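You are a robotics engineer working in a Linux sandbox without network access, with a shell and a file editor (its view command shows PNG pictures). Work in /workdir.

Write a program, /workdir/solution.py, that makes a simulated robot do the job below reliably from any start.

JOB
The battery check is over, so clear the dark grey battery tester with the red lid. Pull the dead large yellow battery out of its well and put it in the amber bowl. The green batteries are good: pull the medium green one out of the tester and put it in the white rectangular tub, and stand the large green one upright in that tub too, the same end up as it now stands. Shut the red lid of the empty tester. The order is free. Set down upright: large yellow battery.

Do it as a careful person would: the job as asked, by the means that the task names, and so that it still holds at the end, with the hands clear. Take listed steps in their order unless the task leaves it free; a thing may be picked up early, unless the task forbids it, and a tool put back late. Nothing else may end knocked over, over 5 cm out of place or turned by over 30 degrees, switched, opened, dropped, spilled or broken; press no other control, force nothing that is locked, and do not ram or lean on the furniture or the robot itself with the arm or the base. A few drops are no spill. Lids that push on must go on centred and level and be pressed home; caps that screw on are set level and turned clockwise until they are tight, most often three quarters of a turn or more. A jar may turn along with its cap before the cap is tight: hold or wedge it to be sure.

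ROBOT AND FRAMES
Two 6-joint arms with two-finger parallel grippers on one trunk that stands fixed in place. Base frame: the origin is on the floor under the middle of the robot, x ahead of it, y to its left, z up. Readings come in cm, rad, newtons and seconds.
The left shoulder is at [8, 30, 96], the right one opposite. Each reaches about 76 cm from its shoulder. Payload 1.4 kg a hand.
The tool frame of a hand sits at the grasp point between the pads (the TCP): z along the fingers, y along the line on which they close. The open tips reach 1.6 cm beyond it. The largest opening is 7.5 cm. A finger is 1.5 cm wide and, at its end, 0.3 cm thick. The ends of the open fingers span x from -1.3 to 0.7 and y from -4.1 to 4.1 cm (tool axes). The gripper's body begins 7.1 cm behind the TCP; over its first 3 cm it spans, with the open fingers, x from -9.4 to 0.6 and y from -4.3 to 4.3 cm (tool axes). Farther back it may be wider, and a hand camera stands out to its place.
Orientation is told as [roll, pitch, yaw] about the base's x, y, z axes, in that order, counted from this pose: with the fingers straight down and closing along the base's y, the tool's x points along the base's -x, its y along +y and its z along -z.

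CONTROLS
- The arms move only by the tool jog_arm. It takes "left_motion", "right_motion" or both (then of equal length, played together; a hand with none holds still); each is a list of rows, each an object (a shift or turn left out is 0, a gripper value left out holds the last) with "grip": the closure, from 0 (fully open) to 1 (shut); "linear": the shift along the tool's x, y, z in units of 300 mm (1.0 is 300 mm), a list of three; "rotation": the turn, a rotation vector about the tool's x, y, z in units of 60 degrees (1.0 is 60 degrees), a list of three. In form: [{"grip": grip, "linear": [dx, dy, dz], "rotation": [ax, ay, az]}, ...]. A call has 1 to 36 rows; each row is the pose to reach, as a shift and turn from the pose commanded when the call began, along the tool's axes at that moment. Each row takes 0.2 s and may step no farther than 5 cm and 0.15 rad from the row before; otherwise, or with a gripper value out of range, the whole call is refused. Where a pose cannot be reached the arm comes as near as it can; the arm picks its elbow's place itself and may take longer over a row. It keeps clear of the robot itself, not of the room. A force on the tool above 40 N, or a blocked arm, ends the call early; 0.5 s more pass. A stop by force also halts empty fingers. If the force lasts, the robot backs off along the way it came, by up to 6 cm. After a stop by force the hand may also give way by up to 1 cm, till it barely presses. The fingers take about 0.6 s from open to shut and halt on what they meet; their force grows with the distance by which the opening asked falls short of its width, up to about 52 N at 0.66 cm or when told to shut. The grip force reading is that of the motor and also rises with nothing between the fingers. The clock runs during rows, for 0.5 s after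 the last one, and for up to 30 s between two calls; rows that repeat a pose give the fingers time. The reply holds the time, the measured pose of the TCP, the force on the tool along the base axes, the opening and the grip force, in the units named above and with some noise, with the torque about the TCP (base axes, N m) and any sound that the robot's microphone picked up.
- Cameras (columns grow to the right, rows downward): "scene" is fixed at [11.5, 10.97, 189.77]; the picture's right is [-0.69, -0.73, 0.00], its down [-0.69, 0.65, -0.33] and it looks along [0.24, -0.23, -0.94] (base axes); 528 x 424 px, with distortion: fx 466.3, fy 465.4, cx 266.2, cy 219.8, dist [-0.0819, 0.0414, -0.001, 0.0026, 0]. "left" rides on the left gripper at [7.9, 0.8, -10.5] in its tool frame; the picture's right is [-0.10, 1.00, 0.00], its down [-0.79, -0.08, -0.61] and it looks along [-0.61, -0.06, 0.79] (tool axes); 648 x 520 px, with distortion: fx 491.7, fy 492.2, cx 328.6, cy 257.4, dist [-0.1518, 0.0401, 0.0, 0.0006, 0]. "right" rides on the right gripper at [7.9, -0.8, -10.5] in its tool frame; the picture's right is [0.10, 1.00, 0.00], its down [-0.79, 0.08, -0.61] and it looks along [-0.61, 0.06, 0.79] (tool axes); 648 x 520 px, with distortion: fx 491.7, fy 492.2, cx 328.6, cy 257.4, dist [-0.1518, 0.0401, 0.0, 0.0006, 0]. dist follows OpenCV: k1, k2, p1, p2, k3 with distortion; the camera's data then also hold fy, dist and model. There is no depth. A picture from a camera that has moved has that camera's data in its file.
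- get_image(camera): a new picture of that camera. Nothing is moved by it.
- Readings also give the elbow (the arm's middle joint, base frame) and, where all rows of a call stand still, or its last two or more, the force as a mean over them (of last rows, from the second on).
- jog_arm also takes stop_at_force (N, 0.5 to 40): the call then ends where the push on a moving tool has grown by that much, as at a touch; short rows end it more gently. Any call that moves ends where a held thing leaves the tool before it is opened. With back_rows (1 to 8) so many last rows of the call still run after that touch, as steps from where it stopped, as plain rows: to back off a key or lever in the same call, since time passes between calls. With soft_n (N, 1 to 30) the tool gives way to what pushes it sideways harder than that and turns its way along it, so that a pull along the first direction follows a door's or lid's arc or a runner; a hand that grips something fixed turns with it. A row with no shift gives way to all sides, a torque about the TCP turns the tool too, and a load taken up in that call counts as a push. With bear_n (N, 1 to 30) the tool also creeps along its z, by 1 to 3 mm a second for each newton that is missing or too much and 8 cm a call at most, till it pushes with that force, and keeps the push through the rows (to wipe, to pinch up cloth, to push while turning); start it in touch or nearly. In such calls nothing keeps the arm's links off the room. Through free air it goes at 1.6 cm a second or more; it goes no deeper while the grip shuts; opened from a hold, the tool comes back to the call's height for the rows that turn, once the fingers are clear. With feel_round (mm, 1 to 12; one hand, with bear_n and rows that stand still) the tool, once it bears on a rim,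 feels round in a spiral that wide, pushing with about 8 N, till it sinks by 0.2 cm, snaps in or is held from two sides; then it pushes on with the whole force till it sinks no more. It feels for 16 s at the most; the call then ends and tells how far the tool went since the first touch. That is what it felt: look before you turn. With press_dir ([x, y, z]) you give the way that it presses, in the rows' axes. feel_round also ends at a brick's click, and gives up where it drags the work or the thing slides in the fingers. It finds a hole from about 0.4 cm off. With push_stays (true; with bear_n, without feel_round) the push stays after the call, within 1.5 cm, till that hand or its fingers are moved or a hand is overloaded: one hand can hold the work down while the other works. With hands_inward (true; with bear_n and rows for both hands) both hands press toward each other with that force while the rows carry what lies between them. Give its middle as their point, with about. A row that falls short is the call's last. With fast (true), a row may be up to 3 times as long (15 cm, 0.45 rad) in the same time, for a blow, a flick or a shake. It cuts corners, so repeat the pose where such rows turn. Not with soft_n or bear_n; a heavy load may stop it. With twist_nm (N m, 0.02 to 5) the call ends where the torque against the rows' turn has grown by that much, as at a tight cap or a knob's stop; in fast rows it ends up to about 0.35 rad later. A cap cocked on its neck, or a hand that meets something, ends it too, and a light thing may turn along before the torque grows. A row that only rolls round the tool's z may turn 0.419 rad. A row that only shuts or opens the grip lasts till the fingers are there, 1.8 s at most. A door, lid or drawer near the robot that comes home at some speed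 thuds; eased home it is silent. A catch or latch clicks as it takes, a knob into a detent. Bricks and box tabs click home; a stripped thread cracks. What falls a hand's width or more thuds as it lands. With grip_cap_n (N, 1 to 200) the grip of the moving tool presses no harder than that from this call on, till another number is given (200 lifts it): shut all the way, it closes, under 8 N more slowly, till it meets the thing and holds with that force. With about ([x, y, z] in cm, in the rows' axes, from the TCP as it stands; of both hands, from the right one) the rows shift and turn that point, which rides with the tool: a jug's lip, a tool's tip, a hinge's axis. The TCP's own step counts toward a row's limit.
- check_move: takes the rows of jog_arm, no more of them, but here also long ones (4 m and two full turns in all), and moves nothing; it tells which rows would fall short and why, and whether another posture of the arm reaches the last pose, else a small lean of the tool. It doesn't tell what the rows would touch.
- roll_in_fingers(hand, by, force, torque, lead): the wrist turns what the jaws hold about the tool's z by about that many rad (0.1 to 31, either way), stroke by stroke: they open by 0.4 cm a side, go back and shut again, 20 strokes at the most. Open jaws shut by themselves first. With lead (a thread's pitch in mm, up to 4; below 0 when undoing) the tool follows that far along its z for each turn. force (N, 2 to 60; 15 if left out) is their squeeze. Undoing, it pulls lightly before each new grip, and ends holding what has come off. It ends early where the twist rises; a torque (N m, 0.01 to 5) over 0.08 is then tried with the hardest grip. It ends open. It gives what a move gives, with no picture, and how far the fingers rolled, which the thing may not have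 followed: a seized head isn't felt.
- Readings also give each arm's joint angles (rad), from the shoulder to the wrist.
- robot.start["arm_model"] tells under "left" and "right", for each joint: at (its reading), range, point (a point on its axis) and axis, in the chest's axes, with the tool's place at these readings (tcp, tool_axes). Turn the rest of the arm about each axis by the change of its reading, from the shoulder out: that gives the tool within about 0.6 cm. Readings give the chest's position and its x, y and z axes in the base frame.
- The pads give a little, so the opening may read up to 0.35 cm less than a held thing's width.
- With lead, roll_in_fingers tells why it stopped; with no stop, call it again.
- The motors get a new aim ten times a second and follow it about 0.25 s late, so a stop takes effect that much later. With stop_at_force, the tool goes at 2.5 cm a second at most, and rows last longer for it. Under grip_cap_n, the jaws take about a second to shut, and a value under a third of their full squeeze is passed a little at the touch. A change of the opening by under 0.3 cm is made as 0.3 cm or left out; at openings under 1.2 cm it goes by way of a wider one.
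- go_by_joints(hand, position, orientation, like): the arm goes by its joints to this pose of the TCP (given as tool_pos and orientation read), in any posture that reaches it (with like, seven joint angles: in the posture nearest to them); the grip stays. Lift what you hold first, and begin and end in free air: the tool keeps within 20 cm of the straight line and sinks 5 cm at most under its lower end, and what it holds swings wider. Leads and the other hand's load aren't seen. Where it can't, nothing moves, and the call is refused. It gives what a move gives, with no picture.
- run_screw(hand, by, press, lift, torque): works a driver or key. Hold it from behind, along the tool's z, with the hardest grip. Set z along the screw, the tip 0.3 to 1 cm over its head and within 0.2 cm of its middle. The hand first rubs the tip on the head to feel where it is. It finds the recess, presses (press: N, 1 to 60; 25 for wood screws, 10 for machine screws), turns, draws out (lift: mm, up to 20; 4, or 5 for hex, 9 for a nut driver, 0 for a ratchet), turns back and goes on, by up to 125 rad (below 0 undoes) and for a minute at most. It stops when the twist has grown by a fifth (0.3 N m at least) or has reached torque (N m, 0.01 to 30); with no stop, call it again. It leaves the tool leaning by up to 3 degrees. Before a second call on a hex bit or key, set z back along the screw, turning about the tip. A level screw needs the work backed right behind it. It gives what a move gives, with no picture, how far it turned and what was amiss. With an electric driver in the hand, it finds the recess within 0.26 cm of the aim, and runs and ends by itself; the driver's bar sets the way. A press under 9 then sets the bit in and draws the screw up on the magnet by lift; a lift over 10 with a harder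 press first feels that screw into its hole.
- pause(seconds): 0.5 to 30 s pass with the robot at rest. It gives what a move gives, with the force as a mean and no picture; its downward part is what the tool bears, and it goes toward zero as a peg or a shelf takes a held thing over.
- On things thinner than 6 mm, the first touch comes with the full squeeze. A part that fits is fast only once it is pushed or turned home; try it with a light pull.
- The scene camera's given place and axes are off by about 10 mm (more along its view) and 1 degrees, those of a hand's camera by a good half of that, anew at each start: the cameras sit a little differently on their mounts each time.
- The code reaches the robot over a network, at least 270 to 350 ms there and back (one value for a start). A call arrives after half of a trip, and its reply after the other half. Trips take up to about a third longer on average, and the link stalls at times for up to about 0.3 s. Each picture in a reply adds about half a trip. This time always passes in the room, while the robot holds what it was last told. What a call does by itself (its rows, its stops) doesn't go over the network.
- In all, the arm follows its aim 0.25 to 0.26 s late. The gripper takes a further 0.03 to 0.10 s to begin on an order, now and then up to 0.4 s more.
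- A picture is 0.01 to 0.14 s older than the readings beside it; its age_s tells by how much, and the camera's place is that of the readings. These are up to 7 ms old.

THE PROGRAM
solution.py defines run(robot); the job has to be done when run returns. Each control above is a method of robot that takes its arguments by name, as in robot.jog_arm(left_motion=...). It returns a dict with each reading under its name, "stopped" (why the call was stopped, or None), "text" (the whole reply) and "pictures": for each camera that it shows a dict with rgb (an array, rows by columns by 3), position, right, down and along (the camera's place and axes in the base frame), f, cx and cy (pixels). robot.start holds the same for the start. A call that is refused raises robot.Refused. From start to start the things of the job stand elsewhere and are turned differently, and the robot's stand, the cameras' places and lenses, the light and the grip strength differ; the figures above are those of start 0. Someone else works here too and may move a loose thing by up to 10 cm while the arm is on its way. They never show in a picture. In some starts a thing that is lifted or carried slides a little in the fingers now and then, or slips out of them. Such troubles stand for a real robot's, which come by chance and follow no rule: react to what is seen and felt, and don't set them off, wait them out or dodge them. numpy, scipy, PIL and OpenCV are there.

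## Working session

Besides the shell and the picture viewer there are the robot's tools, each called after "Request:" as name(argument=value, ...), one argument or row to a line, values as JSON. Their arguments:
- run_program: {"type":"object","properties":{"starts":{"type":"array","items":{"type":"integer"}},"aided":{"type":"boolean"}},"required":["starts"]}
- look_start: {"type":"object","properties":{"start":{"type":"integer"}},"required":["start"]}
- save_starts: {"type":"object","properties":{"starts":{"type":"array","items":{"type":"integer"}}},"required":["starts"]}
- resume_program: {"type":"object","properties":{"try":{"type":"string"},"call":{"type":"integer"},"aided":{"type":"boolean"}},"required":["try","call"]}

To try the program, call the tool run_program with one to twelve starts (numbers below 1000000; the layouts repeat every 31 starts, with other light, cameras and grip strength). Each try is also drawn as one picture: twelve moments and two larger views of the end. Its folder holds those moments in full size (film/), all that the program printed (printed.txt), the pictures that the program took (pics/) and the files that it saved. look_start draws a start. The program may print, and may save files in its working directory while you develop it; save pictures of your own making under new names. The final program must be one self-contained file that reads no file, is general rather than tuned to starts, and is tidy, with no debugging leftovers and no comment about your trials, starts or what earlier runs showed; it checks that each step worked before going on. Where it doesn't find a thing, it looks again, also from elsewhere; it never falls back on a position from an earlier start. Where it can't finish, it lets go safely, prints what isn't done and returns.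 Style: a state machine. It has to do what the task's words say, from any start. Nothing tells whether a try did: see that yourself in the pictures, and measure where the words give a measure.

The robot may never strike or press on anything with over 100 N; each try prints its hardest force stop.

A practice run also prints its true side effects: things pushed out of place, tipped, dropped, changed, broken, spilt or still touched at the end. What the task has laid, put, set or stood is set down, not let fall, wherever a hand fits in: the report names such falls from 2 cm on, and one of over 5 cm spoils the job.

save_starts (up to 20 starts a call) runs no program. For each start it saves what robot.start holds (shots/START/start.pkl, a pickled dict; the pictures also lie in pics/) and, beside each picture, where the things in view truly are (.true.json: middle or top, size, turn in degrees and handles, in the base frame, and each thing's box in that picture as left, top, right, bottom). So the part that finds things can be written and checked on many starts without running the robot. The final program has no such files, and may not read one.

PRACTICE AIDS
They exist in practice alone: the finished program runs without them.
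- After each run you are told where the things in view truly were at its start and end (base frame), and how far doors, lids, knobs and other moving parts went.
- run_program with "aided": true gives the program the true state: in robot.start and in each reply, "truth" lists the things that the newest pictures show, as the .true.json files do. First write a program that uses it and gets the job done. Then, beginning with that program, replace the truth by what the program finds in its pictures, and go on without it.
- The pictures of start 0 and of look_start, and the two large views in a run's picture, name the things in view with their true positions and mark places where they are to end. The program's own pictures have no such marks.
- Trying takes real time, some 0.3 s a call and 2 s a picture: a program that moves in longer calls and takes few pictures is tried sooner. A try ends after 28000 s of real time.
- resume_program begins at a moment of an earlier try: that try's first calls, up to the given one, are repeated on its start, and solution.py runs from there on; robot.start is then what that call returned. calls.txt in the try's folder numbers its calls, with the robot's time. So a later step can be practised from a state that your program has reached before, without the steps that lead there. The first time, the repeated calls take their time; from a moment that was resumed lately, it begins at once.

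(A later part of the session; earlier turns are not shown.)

```bash
cd /workdir && ls && ls dev src && wc -l src/* && cat mk.sh && cat dev/fresh.py
```

```text
__pycache__
dev
hm.py
mk.sh
mont.py
ov.py
pics
runs
shots
solution.py
src
start0
summ.py
v
zoom.py
dev:
G.pkl
_all.py
a10.py
a7.py
a8.py
a9.py
base.py
blind.py
cands0.res
cases.py
casts.pkl
cover.py
crop.py
data.py
dragtest.py
drop.py
e1.py
e10.py
e11.py
e12.py
e2.py
e3.py
e4.py
e5.py
e6.py
e7.py
e8.py
e9.py
ed.py
edge.py
ends_build.py
ends_eval.py
ends_show.py
env.py
fallback1.py
final_candidate_1.py
final_candidate_2.py
final_candidate_3.py
fing.py
floor0.res
floor_eval.py
floor_rep.py
fresh.py
held
held0.res
held1.res
held_build.py
held_cands.py
held_eval.py
held_eval2.py
held_sel.py
held_sel2.py
held_show.py
heldstat.py
heldtest.py
jobs.py
kin.py
lg.sh
lib.py
lidx.py
lidx.txt
looktest.py
mount.pkl
ov.py
ovs.py
p1.py
p2.py
p3.py
p4.py
pics.py
pv.py
reach.py
replay.py
res.py
resume.txt
s1.py
s2.py
s3.py
short
snaps.py
spy.py
src_v1
src_v2
src_v3
src_v4
src_v5
src_v6
src_v7
src_v8
stress.py
stress0.txt
stress1.txt
stub.py
sum.sh
t1.py
t10.py
t11.py
t12.py
t13.py
t14.py
t15.py
t16.py
t17.py
t18.py
t19.py
t2.py
t20.py
t3.py
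t4.py
t5.py
t6.py
t7.py
t8.py
t9.py
tmodel.py

src:
10_geometry.py
20_arm.py
30_vision.py
40_things.py
50_scene.py
60_plan.py
70_job.py
   116 src/10_geometry.py
   240 src/20_arm.py
   306 src/30_vision.py
   314 src/40_things.py
   330 src/50_scene.py
   341 src/60_plan.py
   479 src/70_job.py
  2126 total
#!/bin/sh
# usage: mk.sh [final | extra files...]
cd /workdir
if [ "$1" = final ]; then cat src/[0-9]*.py > solution.py
else cat src/[0-9]*.py "$@" dev/spy.py > solution.py; fi
python3 -m py_compile solution.py && wc -l solution.py


_Job_init=Job.__init__
def _init(self,robot):
    now=robot.start; first=now['clock']<175
    robot.start=pickle.load(open('/workdir/runs/083_start%s/log.pkl'%('809' if first else '1015'),'rb'))[0]
    _Job_init(self,robot)
    for h in self.hands: h.reply=now; h.command=h.read_pose(); h.resync()
    out,done={True:(('large yellow battery','large green battery'),('large green battery',)),
              False:([c.name for c in self.cells],('large green battery','large yellow battery'))}[first]
    for c in self.cells:
        if c.name in out: c.lose(None); c.times_taken=1
        if c.name in done: c.set_down=True
    if os.path.exists('/workdir/dev/short'): self.CELL_TRIES=7; self.LID_TRIES=0
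Job.__init__=_init
```

```bash
cd /workdir && cat src/70_job.py
```

```text
# ---------------------------------------------------------------- the state machine

class Job:
    """Each state is a method that does its step, checks it and returns the next state."""

    CELL_TRIES, LID_TRIES, ROOM_TRIES, SETBACKS, SURE = 45, 6, 5, 50, 0.7
    LID_FORCES = (14, 21, 27, 33, 38)

    def __init__(self, robot):
        self.hands = [Hand(robot, side) for side in ("left", "right")]
        self.scene = Scene(robot, self.hands)
        self.cells, self.tester = self.scene.cells, self.scene.tester
        self.planner = Planner(self.hands, self.scene)
        self.hand = self.hands[0]
        self.cell = self.grasp = self.opening = self.place = self.held = None
        self.lid_shut, self.missing, self.inspected, self.tries = False, [], [], Counter()

    def run(self):
        """Go from state to state. Whatever goes wrong in one is told and leads to recovery, or at last to the end."""
        state, setbacks = self.survey, 0
        while state and setbacks < self.SETBACKS + 3:
            try:
                state = state()
            except Exception as setback:
                print(f"{state.__name__}: {setback}")
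                setbacks += 1
                state = self.recover if setbacks < self.SETBACKS else self.give_up
        left = [f"the {cell.name} is not set down {'upright ' * cell.upright}in the {cell.home}"
                for cell in self.cells if not self.scene.is_done(cell)]
        left += [] if self.lid_shut else ["the lid is not shut"]
        print("Not done: " + "; ".join(left) if left else "The job is done.")

    # ---- moves that the states share

    def clear_of(self, hand, pose):
        """A pose drawn back from this one and high enough to travel at."""
        return hand.within_reach(pose.shifted(max(0, COUNTER + 15 - pose.p[2]) * UP - 3 * heading(hand.radial(pose.p))))

    def withdraw(self, hand):
        """Lift the hand from among the things."""
        if hand.goal.p[2] < COUNTER + 9:
            hand.swing(hand.within_reach(hand.goal.shifted(5 * UP - 1.5 * ahead(hand.goal.R))), pace=1.0)
        if hand.goal.p[2] < COUNTER + 14:
            hand.swing(self.clear_of(hand, hand.goal), FULL_OPENING)

    def park(self, *hands):
        """Move hands out of the scene camera's view of the counter."""
        for hand in hands:
            yaw = np.sign(hand.arm.base[1]) * 35 * DEG
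            rest = Pose(hand.arm.base * [1, 1, 0] + 24 * heading(yaw) + (COUNTER + 17) * UP, tool_axes(yaw, 30 * DEG))
            if norm(hand.goal.p - rest.p) > 2:
                self.withdraw(hand)
                hand.swing(rest)

    def take(self, hand):
        """Make this the working hand, with the other one out of its way."""
        self.park(*[other for other in self.hands if other is not hand])
        self.hand = hand

    def nearest_hand(self, place):
        return min(self.hands, key=lambda hand: hand.distance(place))

    def first_of(self, loose):
        """The loose battery that is nearest to its home, unless it has fallen and another stands in its way."""
        cell = max(loose, key=lambda cell: self.scene.home(cell).depth(cell.pose.p))
        for other in self.scene.others(cell):
            in_the_way = on_end(other.pose) and not other.in_well and norm(other.pose.p - cell.pose.p) < 7
            if in_the_way and not on_end(cell.pose) and self.tries["room"] < self.ROOM_TRIES:
                self.tries["room"] += 1
                return other
        return cell

    def travel(self, pose):
        self.withdraw(self.hand)
        self.hand.swing(self.clear_of(self.hand, pose), FULL_OPENING)
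        self.hand.swing(pose, pace=2.0)

    def look_at(self, target, best_tilt, turn=0.0):
        """Bring the working hand to where its camera shows the target under the fingertips, tilted much as asked."""
        hand = self.hand
        self.withdraw(hand)
        tilts = np.r_[np.arange(best_tilt, 60 * DEG, 2 * DEG), np.arange(best_tilt, 0, -2 * DEG)]
        for share, tilt in product((1, 0.7, 0.4, 0), tilts):
            axes = tool_axes(hand.radial(target) + share * turn, tilt)
            eye = (COUNTER + 15.5) * UP + axes @ hand.told_mount.p
            far = (eye[2] - target[2]) * np.tan(tilt + 20 * DEG + 6 * DEG * ramp(tilt, 25 * DEG, 40 * DEG))
            pose = Pose((target - eye - far * ahead(axes)) * [1, 1, 0] + (COUNTER + 15.5) * UP, axes)
            if hand.margin(pose) > 1.6 and (self.tester.pose is None or self.tester.depth(pose.p) < -3):
                hand.swing(pose, FULL_OPENING)
                return hand.look()
        raise Setback("there is no pose to look from")

    def next_turn(self, subject, angle):
        """Count a try. Each one is made from another side than the last."""
        self.tries[subject] += 1
        return (-angle, 0, angle)[self.tries[subject] % 3]

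    def holds(self):
        return -0.55 < self.hand.width - self.cell.span(self.grasp.kind) < (0.4 if self.grasp.kind == "ends" else 0.13)

    def shut(self):
        """Close the fingers. They are opened a little and closed again while the battery sticks askew."""
        hand = self.hand
        hand.grip(0)
        for _ in range(3):
            if not self.holds() and self.cell.span(self.grasp.kind) < hand.width < FULL_OPENING - 0.5:
                hand.grip(hand.width + 0.4)
                hand.grip(0)
        if not self.holds():
            raise Setback(f"the fingers did not close on the {self.cell.name} alone")

    def see_unmoved(self, may_hide):
        """Update the place of the battery that is about to be taken."""
        cell, planned = self.cell, self.cell.pose
        if not self.scene.see_cell(self.hand.look(), cell, may_hide) or has_moved(cell.pose, planned, 2, 25 * DEG):
            raise Setback(f"the {cell.name} has moved")

    def see_held(self):
        """Update how the battery sits in the fingers."""
        if not self.holds():
            raise Setback(f"the {self.cell.name} is not in the fingers")
        view = self.hand.look()
        self.scene.screen(view, self.cell)
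        self.held = sight_held(view, self.cell, self.held)

    # ---- states: getting to know the place

    def survey(self):
        """Map the counter with the scene camera."""
        scene, self.cell = self.scene, None
        self.park(*self.hands)
        scene.counter = scene.look()
        self.missing = scene.survey(scene.counter, [scene.bowl, scene.tub, scene.tester])
        return self.look_round if scene.tester in self.missing else self.calibrate

    def look_round(self):
        """Look with the hands for what the scene camera does not show well: the tester first, as it calibrates them."""
        scene, turn = self.scene, self.next_turn("round", 15 * DEG)
        sought = [self.tester] if self.tester in self.missing else self.missing
        self.missing = [thing for thing in self.missing if thing not in sought]
        for side in (0, 15, 30, -15, -30):
            if sought:
                target = np.array([56, side, COUNTER])
                self.take(self.nearest_hand(target))
                sought = scene.survey(self.look_at(target, 25 * DEG, turn), sought)
        for thing in scene.survey(scene.counter, sought, strictness=0.75):
            if thing.pose is None:
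                raise Setback(f"the {thing.NAME} was not found")
        return self.calibrate

    def calibrate(self):
        """Measure the errors of each hand against the tester."""
        scene = self.scene
        for hand in self.hands:
            if not hand.calibrated:
                self.take(hand)
                view = self.look_at(self.tester.pose.outer(Tester.MIDDLE), 40 * DEG, self.next_turn(hand, 12 * DEG))
                hand.grip(4.2)
                hand.mount, found = fit_mount(hand, [view, hand.look()])
                if found < 0.45:
                    raise Setback("the fingers were not found in the picture")
                view.place()
                seen, found = sight_tester(view, self.tester.model(self.cells), self.tester.pose, 200)
                score, now = scene.find(scene.look(), self.tester)
                if found < 0.55 or (score > Tester.LEAST_SCORE and norm(now.p - self.tester.pose.p) > 1.5):
                    raise Setback("the tester is not where it was")
                hand.calibrate(view, seen, self.tester.pose)
                view.place()
                for cell in self.cells:
                    if cell.pose is None and not self.missing:
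                        scene.spot(view, cell)
        return self.look_round if self.missing else self.choose

    def choose(self):
        """Loose batteries come first, since they may stand in the way of those in the tester."""
        todo = [cell for cell in self.cells if not self.scene.is_done(cell) and self.tries[cell] < self.CELL_TRIES]
        self.cell = next((cell for cell in todo if cell.pose is None), None)
        if self.cell:
            return self.search
        if not todo:
            leave_lid = self.lid_shut or self.tries["lid"] >= self.LID_TRIES or any(cell.in_well for cell in self.cells)
            return self.inspect if leave_lid else self.check_lid
        loose = [cell for cell in todo if not cell.in_well]
        if loose:
            self.cell = self.first_of(loose)
            if self.cell.upright and self.cell.sure_of_ends < self.SURE and not self.scene.is_done(self.cell):
                return self.examine
        plans = [(cell, self.planner.plan(cell, self.hand)) for cell in ([self.cell] if loose else todo)]
        self.cell, grasp = min(plans, key=lambda pair: pair[1].cost if pair[1] else np.inf)
        self.tries[self.cell] += 1 if grasp else 8
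        if not grasp:
            raise Setback(f"no hand can take the {self.cell.name}")
        self.take(grasp.hand)
        self.grasp = grasp
        return self.aim

    def search(self):
        """Look where the scene camera shows the battery's colour, in its well, where it was last, and all round."""
        cell, scene = self.cell, self.scene
        turn = self.next_turn(cell, 25 * DEG)
        targets = scene.patches(cell)[:3] + [cell.last_place] * (cell.last_place is not None)
        targets += [self.tester.pose.p + [x, side * y, 0]
                    for x, y in ((-16, 8), (-10, 22), (3, 12)) for side in (-1, 1)]
        for target in targets:
            target = np.r_[target[:2], COUNTER + 2]
            hands = sorted(self.hands, key=lambda hand: hand.distance(target))
            for hand in [hand for hand, most in zip(hands, (76, 66)) if hand.distance(target) < most]:
                self.take(hand)
                view = self.look_at(target, 20 * DEG, turn)
                if cell.well is not None and self.tester.depth(target) > -2:
                    scene.check_well(view, cell)
                scene.take_stock(view)
                if cell.pose is not None:
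                    return self.choose
        self.tries[cell] += 8
        raise Setback(f"the {cell.name} was not found")

    def examine(self):
        """Look at a battery that was lost from the side, until it is clear which end is which."""
        cell = self.cell
        self.tries[cell] += 1
        axis, tilt = cell.pose.R[:, 2], (45 if on_end(cell.pose) else 10) * DEG
        views = [(hand, turn) for hand in self.hands for turn in np.array([-45, -20, 0, 20, 45]) * DEG
                 if hand is self.hand or hand.distance(cell.pose.p) < 66]
        views.sort(key=lambda view: abs(heading(view[0].radial(cell.pose.p) + view[1]) @ axis)
                   + 0.4 * (view[0] is not self.hand) + 0.1 * abs(view[1]))
        for hand, turn in views[:5]:
            if cell.sure_of_ends < self.SURE:
                self.take(hand)
                if not self.scene.see_cell(self.look_at(cell.pose.p, tilt, turn), cell, may_hide=True):
                    raise Setback(f"the {cell.name} is not where it was")
        cell.sure_of_ends = max(cell.sure_of_ends, self.SURE)
        return self.choose

    # ---- states: moving a battery

    def aim(self):
        """Look at the battery from close by; plan anew if it is not where it was thought to be.

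        Each posture of the arm shows it a little elsewhere, so more is put up with after each new plan.
        """
        cell, planned, slack = self.cell, self.cell.pose, 1 + self.tries.pop("plan", 0)
        self.planner.tried.append((planned.p, self.grasp))
        self.travel(self.planner.outlook(cell, self.grasp))
        if not self.scene.see_cell(self.hand.look(), cell, may_hide=True):
            raise Setback(f"the {cell.name} is not where it was")
        if has_moved(cell.pose, planned, slack + on_end(planned), slack * 10 * DEG):
            self.planner.tried.pop()
            self.tries["plan"] = slack
            return self.choose
        self.opening = self.grasp.opening
        before = self.planner.approach(cell, self.grasp)[0]
        self.hand.move(self.hand.within_reach(before.shifted(UP - ahead(before.R))), opening=self.opening)
        return self.rake if self.grasp.kind == "rake" else self.reach

    def reach(self):
        """Line the fingers up just before the battery, then put them round it."""
        cell, hand, grasp = self.cell, self.hand, self.grasp
        before, grip = self.planner.approach(cell, grasp)
        for _ in range(4):
            hand.move(before, pace=0.6)
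            hand.settle()
            self.see_unmoved(may_hide=True)
            before, grip = self.planner.approach(cell, grasp)
            off = without(hand.pose.p - before.p, unit(grip.p - before.p))
            if abs(off @ grasp.axes[:, 1]) < 0.2 and norm(off) < 0.45:
                break
        if norm(off) > 1:
            raise Setback(f"the fingers could not be lined up with the {cell.name}")
        hand.move(grip, pace=0.5)
        if not hand.settle(0.25):
            raise Setback("something is in the way of the fingers")
        if grasp.kind == "top" and not cell.in_well:
            self.see_unmoved(may_hide=False)
        return self.close

    def rake(self):
        """Roll or slide a fallen battery out into the open with the fingertips."""
        cell, hand, push = self.cell, self.hand, self.grasp.push
        before, touch = self.planner.approach(cell, self.grasp)
        hand.move(before, pace=0.6)
        hand.settle()
        cell.lose(cell.pose.p + push / 2)
        hand.move(touch, pace=0.3)
        hand.move(touch.shifted(push), pace=0.3)
        return self.survey

    def close(self):
        """Grip the battery; the opening tells whether it is in the fingers."""
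        held = gripped(self.hand.pose.inverse() @ self.cell.pose, self.grasp.kind)
        self.cell.times_taken += 1
        self.shut()
        self.held, self.place, self.cell.set_down, self.inspected = held, None, False, []
        return self.lift

    def lift(self):
        """Draw the battery straight up, and look at how it sits in the fingers.

        One that has slid is put back, unless it is out of its well: there it would land on the rim and topple.
        """
        cell, hand = self.cell, self.hand
        hand.move(hand.within_reach(hand.goal.shifted(3 * UP)), pace=0.5)
        hand.settle(0.4)
        self.see_held()
        risen = (hand.pose @ self.held).p[2] - cell.pose.p[2]
        may_go_back, cell.in_well = not (self.place or (cell.in_well and risen > 1.1)), False
        if may_go_back and not cell.is_secure(self.held):
            return self.put_back
        if risen < 2:
            hand.move(hand.within_reach(hand.goal.shifted(1.5 * UP)), pace=0.5)
        return self.carry

    def put_back(self):
        """Set a battery that has slid to the fingertips down where it was taken, to take it anew."""
        print(f"lift: the {self.cell.name} has slid in the fingers")
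        self.let_go()
        return self.survey

    def carry(self):
        """Take the battery over its home, or over a spot from which it can be taken on better.

        The spot is chosen anew if the home has been moved or the battery has shifted in the fingers meanwhile.
        """
        cell, hand, planner, home = self.cell, self.hand, self.planner, self.scene.home(self.cell)
        self.scene.follow(home)
        cost, spot, way = self.place = planner.best_place(cell, hand, self.held, hand.goal.R)
        if spot is None:
            raise Setback(f"there is no spot for the {cell.name}")
        hand.move(*planner.route(cell, hand, self.held, planner.stance(cell, self.held, spot, way)))
        hand.settle(0.4)
        self.see_held()
        moved = spot.is_home and self.scene.follow(home)
        if not moved and planner.place_cost(cell, hand, self.held, spot, way) < cost + 3:
            return self.lower
        self.tries[cell] += 1
        if self.tries[cell] > self.CELL_TRIES:
            raise Setback(f"the {cell.name} could not be brought over a good spot")
        return self.carry

    def lower(self):
        """Lower the battery until it rests on the floor of its spot."""
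        hand, down = self.hand, self.planner.stance(self.cell, self.held, self.place.spot, self.place.way)
        hand.move(down.shifted(Planner.HOVER * UP), pace=1.0)
        hand.settle(0.25)
        if not hand.touch_down(5.6):
            raise Setback(f"the {self.cell.name} met no floor")
        if hand.pose.p[2] > down.p[2] + 2:
            raise Setback(f"the {self.cell.name} met something above the floor")
        return self.release

    def release(self):
        """Take the weight off the battery and open the fingers."""
        cell, hand = self.cell, self.hand
        pose = hand.pose @ self.held
        hand.move(hand.goal.shifted(0.5 * (hand.pose.p[2] - hand.goal.p[2]) * UP))
        self.opening = cell.release_opening(self.held)
        hand.grip(self.opening)
        cell.pose, cell.set_down, self.held = cell.released(pose), True, None
        return self.verify

    def verify(self):
        """Look whether the battery has stayed as it was set down."""
        cell = self.cell
        view = self.look_at(cell.pose.p, 32 * DEG)
        if not self.scene.see_cell(view, cell):
            raise Setback(f"the {cell.name} did not stay as it was set down")
        return self.choose

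    # ---- states: the lid

    def on_tab(self, angle, tilt, hook, above, far=6.17):
        """The pose in which the shut fingers lie on the lid's tab, far from the hinge, and reach on by hook."""
        tester = self.tester
        square = bearing(tester.pose.R[:, 0])
        axes = tool_axes(square + 0.6 * wrap(self.hand.radial(tester.pose.p) - square), tilt)
        return Pose(tester.pose.outer(tester.on_lid(angle, far)) - axes @ [0.65, 0, 1.6 - hook] + above * UP, axes)

    def steepest_tilt(self, least, angle, *place):
        """The least tilt of the tool, from this one on, at which the hand gets to a place on the tab."""
        for tilt in np.arange(least, 90 * DEG, 3 * DEG):
            if self.hand.margin(self.on_tab(angle, tilt, *place)) > 1.2:
                return tilt
        raise Setback("the lid is out of reach")

    def check_lid(self):
        """Measure the lid's angle. Until the catch has taken it, the lid rests a little ajar."""
        tester = self.tester
        self.tries["lid"] += 1
        self.take(self.nearest_hand(tester.pose.p))
        self.scene.see_lid(self.look_at(tester.pose.outer(Tester.MIDDLE), 37 * DEG))
        self.lid_shut = tester.lid < (8 if self.hand.heard_click else 1.5) * DEG
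        self.hand.heard_click = False
        if self.lid_shut or self.tries["lid"] >= self.LID_TRIES:
            return self.choose
        return self.pull_lid if tester.lid > 12 * DEG else self.press_lid

    def pull_lid(self):
        """Hook the fingers over the tab and draw the lid down along its arc."""
        hand, tester = self.hand, self.tester
        tilt = self.steepest_tilt(45 * DEG, tester.lid, 2.2, 2.5)
        low_tilt, bear = self.steepest_tilt(min(tilt, 55 * DEG), 0, 1.8, 2), 1.5 + self.tries["lid"]
        arc = [self.on_tab(share * Tester.LID_OPEN, low_tilt + share * (tilt - low_tilt), 1 + 1.2 * share,
                           -0.8 - (bear - 0.8) * share) for share in np.linspace(tester.lid / Tester.LID_OPEN, 0, 11)]
        over = self.on_tab(tester.lid, tilt, 2.2, 2.5)
        hand.swing(self.clear_of(hand, over.shifted(UP - 4 * ahead(over.R))), 0)
        hand.move(hand.within_reach(over.shifted(UP)), over, pace=1.0)
        hand.settle(0.3)
        tester.lid = Tester.LID_AJAR
        hand.move(*arc, pace=0.6)
        return self.check_lid if hand.heard_click else self.press_lid

    def press_lid(self):
        """Line the fingertips up over the tab, then press harder and harder until the catch clicks."""
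        hand, far = self.hand, 4.5 + 0.08 * self.tries["lid"]
        tilt = self.steepest_tilt(35 * DEG, 0, 0, 3, far)
        over = self.on_tab(0, tilt, 0, 3, far)
        if norm(hand.goal.p - over.p) > 7:
            hand.swing(self.clear_of(hand, over), 0)
        hand.move(over, pace=1.0)
        hand.settle(0.25)
        with suppress(Setback):
            self.scene.see_tester(hand.look())
        for force in self.LID_FORCES:
            hand.move(self.on_tab(0, tilt, 0, 1.6, far), pace=0.6)
            if hand.heard_click or not hand.settle(0.2) or not hand.press(force):
                break
        return self.check_lid

    # ---- states: ending

    def inspect(self):
        """Look once more at all that was set down."""
        scene = self.scene
        self.park(*self.hands)
        scene.survey(scene.look(), [scene.tub, scene.bowl])
        for cell in self.cells:
            if scene.is_done(cell) and cell not in self.inspected:
                self.inspected.append(cell)
                self.take(self.nearest_hand(cell.pose.p))
                if not scene.see_cell(self.look_at(cell.pose.p, 32 * DEG), cell) or not scene.is_done(cell):
                    raise Setback(f"the {cell.name} is no longer in its place")
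        return self.finish

    def finish(self):
        self.park(*self.hands)

    def let_go(self):
        """Open the fingers. A battery that they still hold is first lowered onto what is under it."""
        cell, hand = self.cell, self.hand
        if self.held is not None:
            if self.holds():
                with suppress(Setback):
                    hand.touch_down(20)
                cell.set_down = True
            cell.lose((hand.pose @ self.held).p)
            self.held = None
        elif cell and cell.pose is not None and not on_end(cell.pose) and not self.scene.is_done(cell):
            cell.lose(cell.pose.p)
        if cell and self.opening and hand.width < self.opening:
            hand.grip(self.opening)

    def recover(self):
        """Go on with a battery that is still held; otherwise get clear and take stock."""
        cell, hand = self.cell, self.hand
        if self.held is not None:
            hand.grip(0)
            self.tries[cell] += 2
            if self.holds() and self.tries[cell] < self.CELL_TRIES:
                return self.lift
        self.let_go()
        return self.survey

    def give_up(self):
        self.let_go()
        return self.finish


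def run(robot):
    Job(robot).run()
```

```bash
cd /workdir && rm -f dev/short && ./mk.sh dev/fresh.py && ls runs | tail -30
```

```text
2256 solution.py
081_start252
081_start253
081_start255
081_start256
081_start258
081_start262
081_start264
081_start268
081_start269
082_start1015
082_start25
082_start26
082_start27
082_start28
082_start29
082_start30
082_start500
082_start603
082_start706
082_start809
082_start912
083_start1015
083_start809
084_start809
085_start809
086_start809
087_start1015
088_start809
089_start1015
090_start809
```

Request:
resume_program(
  try="082_start809",
  call=95,
  aided=true,
)

```text
start 809: the program ran to its end; ended at 608 s after 225 calls; force stops 0; side effects: none; picture: runs/091_start809/film.png
truly, at the start (base frame, cm): large battery middle [67.0, 18.4, 95.6], turned -90.0 degrees; amber bowl middle [60.0, 37.0, 93.6], turned 85.0 degrees; medium battery middle [67.0, 14.2, 96.2], turned -90.0 degrees; battery tub middle [60.8, -12.8, 93.4], turned -81.0 degrees; large battery middle [54.0, 11.7, 94.4], turned -51.0 degrees; battery tester lid middle [70.4, 15.0, 101.3], turned to 100.0 degrees (shut 0.0, open 100.0); battery tester middle [66.2, 15.0, 95.0], turned -90.0 degrees; led candle middle [75.6, -12.7, 99.3], turned 60.0 degrees; led candle middle [74.1, 52.4, 99.4], turned 10.0 degrees; headlamp band middle [69.0, -60.7, 93.1], its own corners [[63.3, -58.0, 91.5], [64.1, -50.4, 91.5], [64.1, -50.4, 94.7], [63.3, -58.0, 94.7]], 18% lying open; bunch of bananas middle [77.8, -37.6, 107.7], turned -90.0 degrees; banana stand middle [80.2, -35.8, 106.5], turned -90.0 degrees
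truly, at the end (base frame, cm): large battery middle [61.2, 36.1, 95.0], turned 57.0 degrees; amber bowl middle [60.0, 37.0, 93.6], turned 85.0 degrees; medium battery middle [61.6, -15.6, 94.3], turned -97.0 degrees; battery tub middle [60.8, -12.8, 93.4], turned -81.0 degrees; large battery middle [60.3, -8.9, 94.8], turned -77.0 degrees; battery tester lid middle [67.9, 15.2, 99.2], turned to -0.0 degrees (shut 0.0, open 100.0); headlamp switch middle [61.7, -54.0, 98.2], slid to -0.0 (shut 0.0, open 0.2); headlamp head middle [61.0, -53.9, 95.0], turned to 0.0 degrees (shut 0.0, open 60.0); headlamp middle [65.4, -54.4, 95.8], turned -96.0 degrees; tail cap middle [60.5, -70.7, 107.2], turned -160.0 degrees; short flashlight switch middle [59.9, -68.9, 95.8], slid to -0.0 (shut 0.0, open 0.2)
truly, parts that move: battery tester lid turns from 0 (shut) to 100 (open) degrees: 100 at the start, -0 to 100 on the way, -0 at the end; headlamp switch slides from 0 (shut) to 2 (open) mm: -0 at the start, -0 to -0 on the way, -0 at the end; headlamp head turns from 0 (shut) to 60 (open) degrees: 0 at the start, 0 to 0 on the way, 0 at the end; short flashlight switch slides from 0 (shut) to 2 (open) mm: -0 at the start, -0 to -0 on the way, -0 at the end; tap lever turns from 0 (shut) to 35 (open) degrees: 0 at the start, 0 to 0 on the way, 0 at the end; soap pump head slides from 0 (shut) to 14 (open) mm: -0 at the start, -0 to -0 on the way, -0 at the end; two-way radio weather key slides from 0 (shut) to 2 (open) mm: -0 at the start, -0 to -0 on the way, -0 at the end; two-way radio talk key slides from 0 (shut) to 2 (open) mm: -0 at the start, -0 to -0 on the way, -0 at the end
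The job is done.
```

View /workdir/runs/091_start809/film.png

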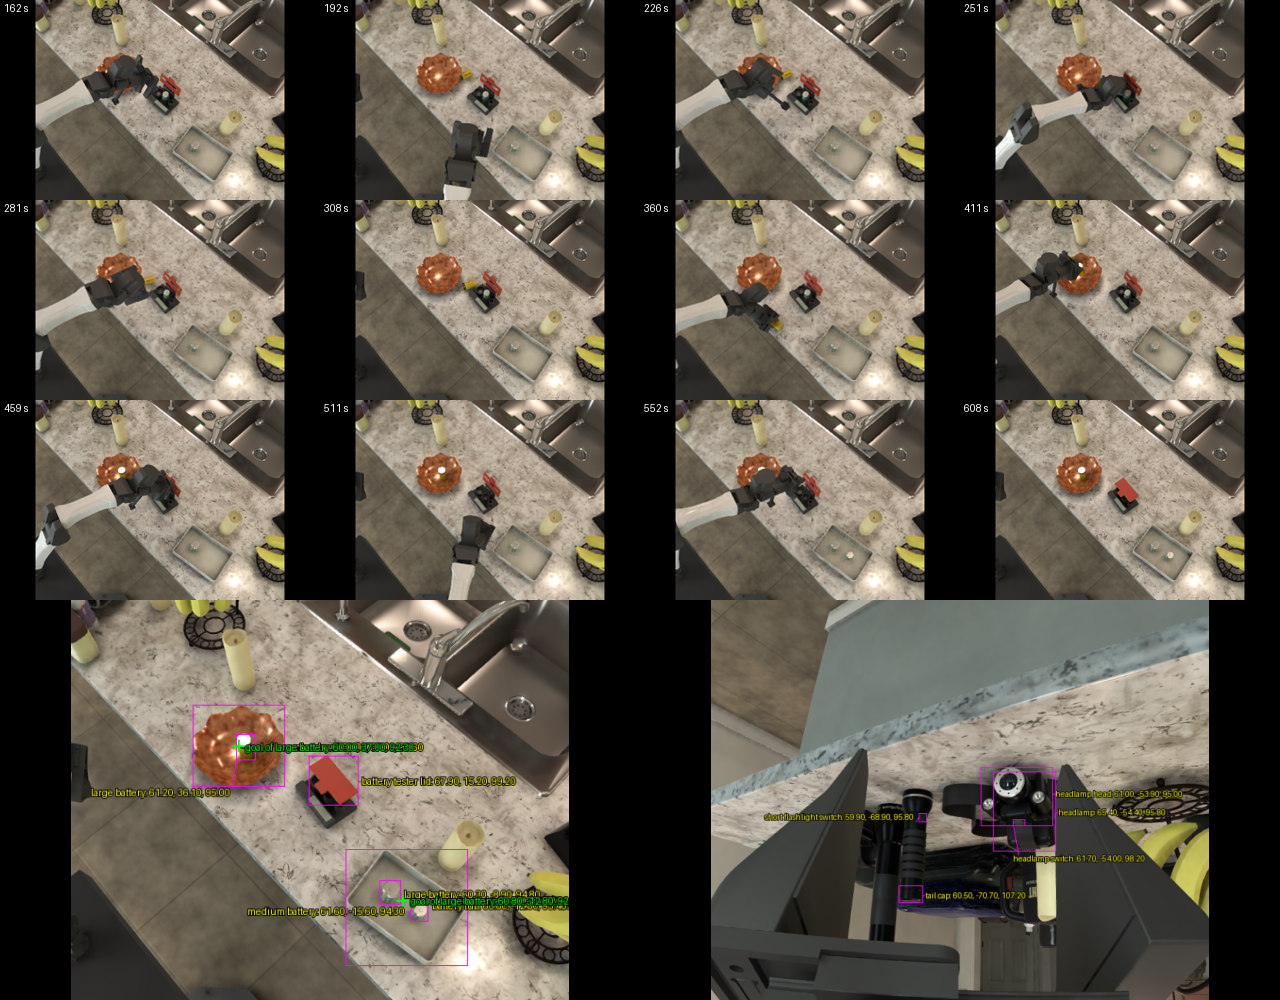

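```bash
cd /workdir && cat runs/091_start809/printed.txt | cut -c1-200 | grep -v '^ ' | head -120; cat dev/spy.py
```

```text
The job is done.


# ======== dev harness
import pickle, os, traceback
np.set_printoptions(precision=2, suppress=True, linewidth=200)
_LOG=[]; _N=[0]
def note(*a): print(*a, file=open('log.txt','a'))
class Spy:
    def __init__(s,r): s.r=r; s.start=r.start; s.Refused=r.Refused; s.truth=r.start.get('truth'); s.clock=0; s.seen=set()
    def __getattr__(s,name):
        def call(**kw):
            rep=getattr(s.r,name)(**kw); _LOG.append((name,{k:v for k,v in kw.items() if 'motion' not in k},rep))
            if rep.get('truth'): s.truth=rep['truth']
            if name=='get_image':
                T=[f"{t['name'].split()[0 if t['name'].endswith('y') else -1]}{t['centre']}"+(f"t{t['tilt']}" if t.get('tilt') else '')+(f"a{t['now']}" if 'now' in t else '') for t in rep.get('truth') or [] if 'batter' in t['name'] or 'bowl' in t['name']]
                T=[t for t in T if t not in s.seen]; s.seen|=set(T)
                note(f"[{len(_LOG)}] pic {kw['camera']}",' '.join(sorted(T)))
            else:
                n='left' if 'left_motion' in kw else 'right'; s.clock=rep['clock']
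                extra=[l for l in rep['text'].split('\n') if not l.startswith(('left_','right_','chest','clock')) and 'joints allow' not in l and l.strip()]
                note(f"[{len(_LOG)}] {n[0]} t={rep['clock']:.0f} n={len(kw.get(n+'_motion',[]))} read={np.array(rep[n+'_tool_pos'])} F={np.array(rep[n+'_ft_force'])} w={rep[n+'_width']} gf={rep[n+'_finger_force']}",rep['stopped'] or '',extra or '')
            return rep
        return call
def _overlay(view,items,txt=''):
    im=(255*(view.picture['rgb']/255.)**0.7).astype(np.uint8)
    for model,pose in items:
        for u in trace(view,model,pose)[1]:
            if np.abs(u).max()<3000: cv2.circle(im,tuple((u*16).astype(int)),16,(0,255,255),-1,cv2.LINE_AA,4)
    if isinstance(view,HandView): im=np.ascontiguousarray(im[::-1,::-1])
    cv2.putText(im,txt,(5,im.shape[0]-10),0,0.8,(255,0,255),2)
    _N[0]+=1; cv2.imwrite(f'o{len(_LOG):03d}_{_N[0]:03d}.jpg',im[...,::-1])
_fit=fit; _Q=[0]
def _show(view,model,P,f):
    _overlay(view,[(model,P)],f'{len(_LOG)} f={f:.2f}'); note(f"     fit {P.p} up={P.R[:,2]} f={f:.2f}",f"tool {view.tool.inner(P.p)}" if hasattr(view,'tool') and norm(view.tool.p-P.p)<4 else '')
def fit(sights,*a,**k):
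    P,f=_fit(sights,*a,**k)
    if not _Q[0]: _show(*sights[0],P,f)
    return P,f
_sc=sight_cell
def sight_cell(view,cell,*a,**k):
    _Q[0]=1; P,f=_sc(view,cell,*a,**k); _Q[0]=0; _show(view,cell.model,P,f)
    if hasattr(view,'tool'): _SIGHTS.append(_dumps(dict(n=len(_LOG),camera=view.camera,tool=view.tool,width=view.width,side=view.hand.side,screens=view.screens,cell=cell.name,args=a,pose=P,found=f)))
    return P,f
def _scored(name):
    f=globals()[name]
    def g(view,*a):
        _Q[0]=1; sc,P=f(view,*a); _Q[0]=0; note(f"     {name} {sc:.2f}",P and P.p[:2],P and round(bearing(P.R[:,0])/DEG)); return sc,P
    globals()[name]=g
for _n in ('find_tub','find_bowl','find_tester'): _scored(_n)
def _noted(cls,name,fmt):
    f=getattr(cls,name) if cls else globals()[name]
    def g(*a,**k):
        r=f(*a,**k); note('    ',name,fmt(r,*a)); return r
    setattr(cls,name,g) if cls else globals().__setitem__(name,g)
_noted(None,'lid_angle',lambda r,*a:round(r/DEG)); _noted(None,'end_evidence',lambda r,*a:round(float(r),2))
_noted(Planner,'route',lambda r,*a:[x.p for x in r]); _noted(Scene,'patches',lambda r,*a:[x[:2] for x in r])
_noted(Planner,'plan',lambda r,s,c,h:(c.name,r and (r.hand.side,r.kind,round(float(r.cost),1))))
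import io
_SNAP=[]; _SIGHTS=[]
class _P(pickle.Pickler):
    def persistent_id(s,o):
        if isinstance(o,Spy): return 'ROBOT'
        if isinstance(o,type) and globals().get(o.__name__) is o and o.__name__ not in('Rotation',): return o.__name__
        if isinstance(o,np.ndarray) and o.size>100000 and o.dtype!=np.uint8 and s.lean: return 'BIG'
        if isinstance(o,dict) and 'arm_model' in o and s.lean: return 'BIG'
def _dumps(o,lean=True):
    b=io.BytesIO(); p=_P(b); p.lean=lean; p.dump(o); return b.getvalue()
_OLD=[False]
class _Old(tuple):
    def __new__(c,*a): return tuple.__new__(c,a)
def _loads(b,robot=None):
    u=pickle.Unpickler(io.BytesIO(b)); u.persistent_load=lambda k: robot if k=='ROBOT' else None if k=='BIG' else _Old if k in('Place','Grasp','Spot','Way') and _OLD[0] else globals()[k]
    return u.load()
def _snap(job):
    c=job.scene.counter; job.scene.counter=None; a=job.planner; job.planner=a.tried
    b=_dumps(job); job.scene.counter=c; job.planner=a; return b
def restore(run_dir,call,robot,state=None):
    """the job as it was at the last state boundary at or before that call"""
    n,name,b=[x for x in pickle.load(open(f'/workdir/runs/{run_dir}/snap.pkl','rb')) if x[0]<=call and state in(None,x[1])][-1]
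    _OLD[0]=run_dir<'035'; job=_loads(b,robot); S,L=pickle.load(open(f'/workdir/runs/{run_dir}/log.pkl','rb'))
    job.planner=Planner(job.hands,job.scene); job.__dict__.setdefault('missing',[]); job.scene.bowl.rims=Bowl().rims
    for c in job.cells: c.__dict__.setdefault('times_taken',1); c.core=np.linspace(-UP,UP,5)*(c.length/2-c.radius)
    if _OLD[0]:
        job.grasp=Grasp(0,job.hand,None,'top',5); job.place=None; job.tries.clear(); job.__dict__.setdefault('inspected',[])
        for c in job.cells: c.__dict__.setdefault('sure_of_ends',np.inf if c.pose is not None else 0); c.__dict__.setdefault('set_down',job.scene.home(c).depth(c.pose.p)>0 if c.pose is not None else False)
    for h in job.hands:
        if 'left_tool_pos' in robot.start: h.reply=robot.start
        elif h.reply is None: h.reply=S
        if n!=call or (robot.start.get('stopped') and h is job.hand): h.resync(); h.command=h.read_pose()
    pics=[e[2] for e in L[:n] if e[0]=='get_image' and e[1]['camera']=='scene']
    if pics: job.scene.counter=View(pics[0]['pictures']['scene'])
    return job,name
def _wrap(name):
    f=getattr(Job,name)
    def g(self):
        _SNAP.append((len(_LOG),name,_snap(self)))
        x=''
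        if name=='aim':
            A=self.grasp.axes; x=f"{self.grasp.kind} o{self.grasp.opening:.1f} ru{self.grasp.run_up} push {self.grasp.push} {self.hand.side} t {standing_tilt(self.cell.pose.R[:,2]@A)/DEG:.0f} tilt {np.arccos(-A[2,2])/DEG:.0f} yaw {bearing(A[:,2])/DEG:.0f} slope {np.arcsin(A[2,1])/DEG:.0f} skew {np.arcsin(abs(self.cell.pose.R[:,2]@A[:,1]))/DEG:.0f} at {self.cell.pose.p} up {self.cell.pose.R[:,2]}"
        if name=='lower': x=f"place {self.place.spot.point} axis {self.place.way.axis} c{self.place.cost:.1f} {self.place.spot.is_home} held {self.held.p} {self.held.R[:,2]}"
        note(f"== {name}",self.cell.name if self.cell else '',x)
        try: return f(self)
        except Setback as e: note('!! SETBACK',name,e); raise
        except Exception as e: note('!! CRASH',name,traceback.format_exc()); raise
    g.__name__=name; setattr(Job,name,g)
import inspect,re
_src=open('/workdir/src/70_job.py').read().split('# ---- states',1)[1]
for _n in re.findall(r'    def (\w+)\(self\):',_src):
    if _n!='let_go': _wrap(_n)
_run=run
def run(robot):
    try: _run(Spy(robot))
    finally: _save(robot)
def _save(robot):
    pickle.dump((robot.start,_LOG),open('log.pkl','wb')); pickle.dump(_SNAP,open('snap.pkl','wb')); pickle.dump(_SIGHTS,open('sights.pkl','wb'))
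```

```bash
cd /workdir && ./mk.sh final && awk 'length>120' src/* && cp solution.py dev/final_candidate_4.py && grep -n "open(\|pickle\|truth" solution.py
```

```text
2126 solution.py
```

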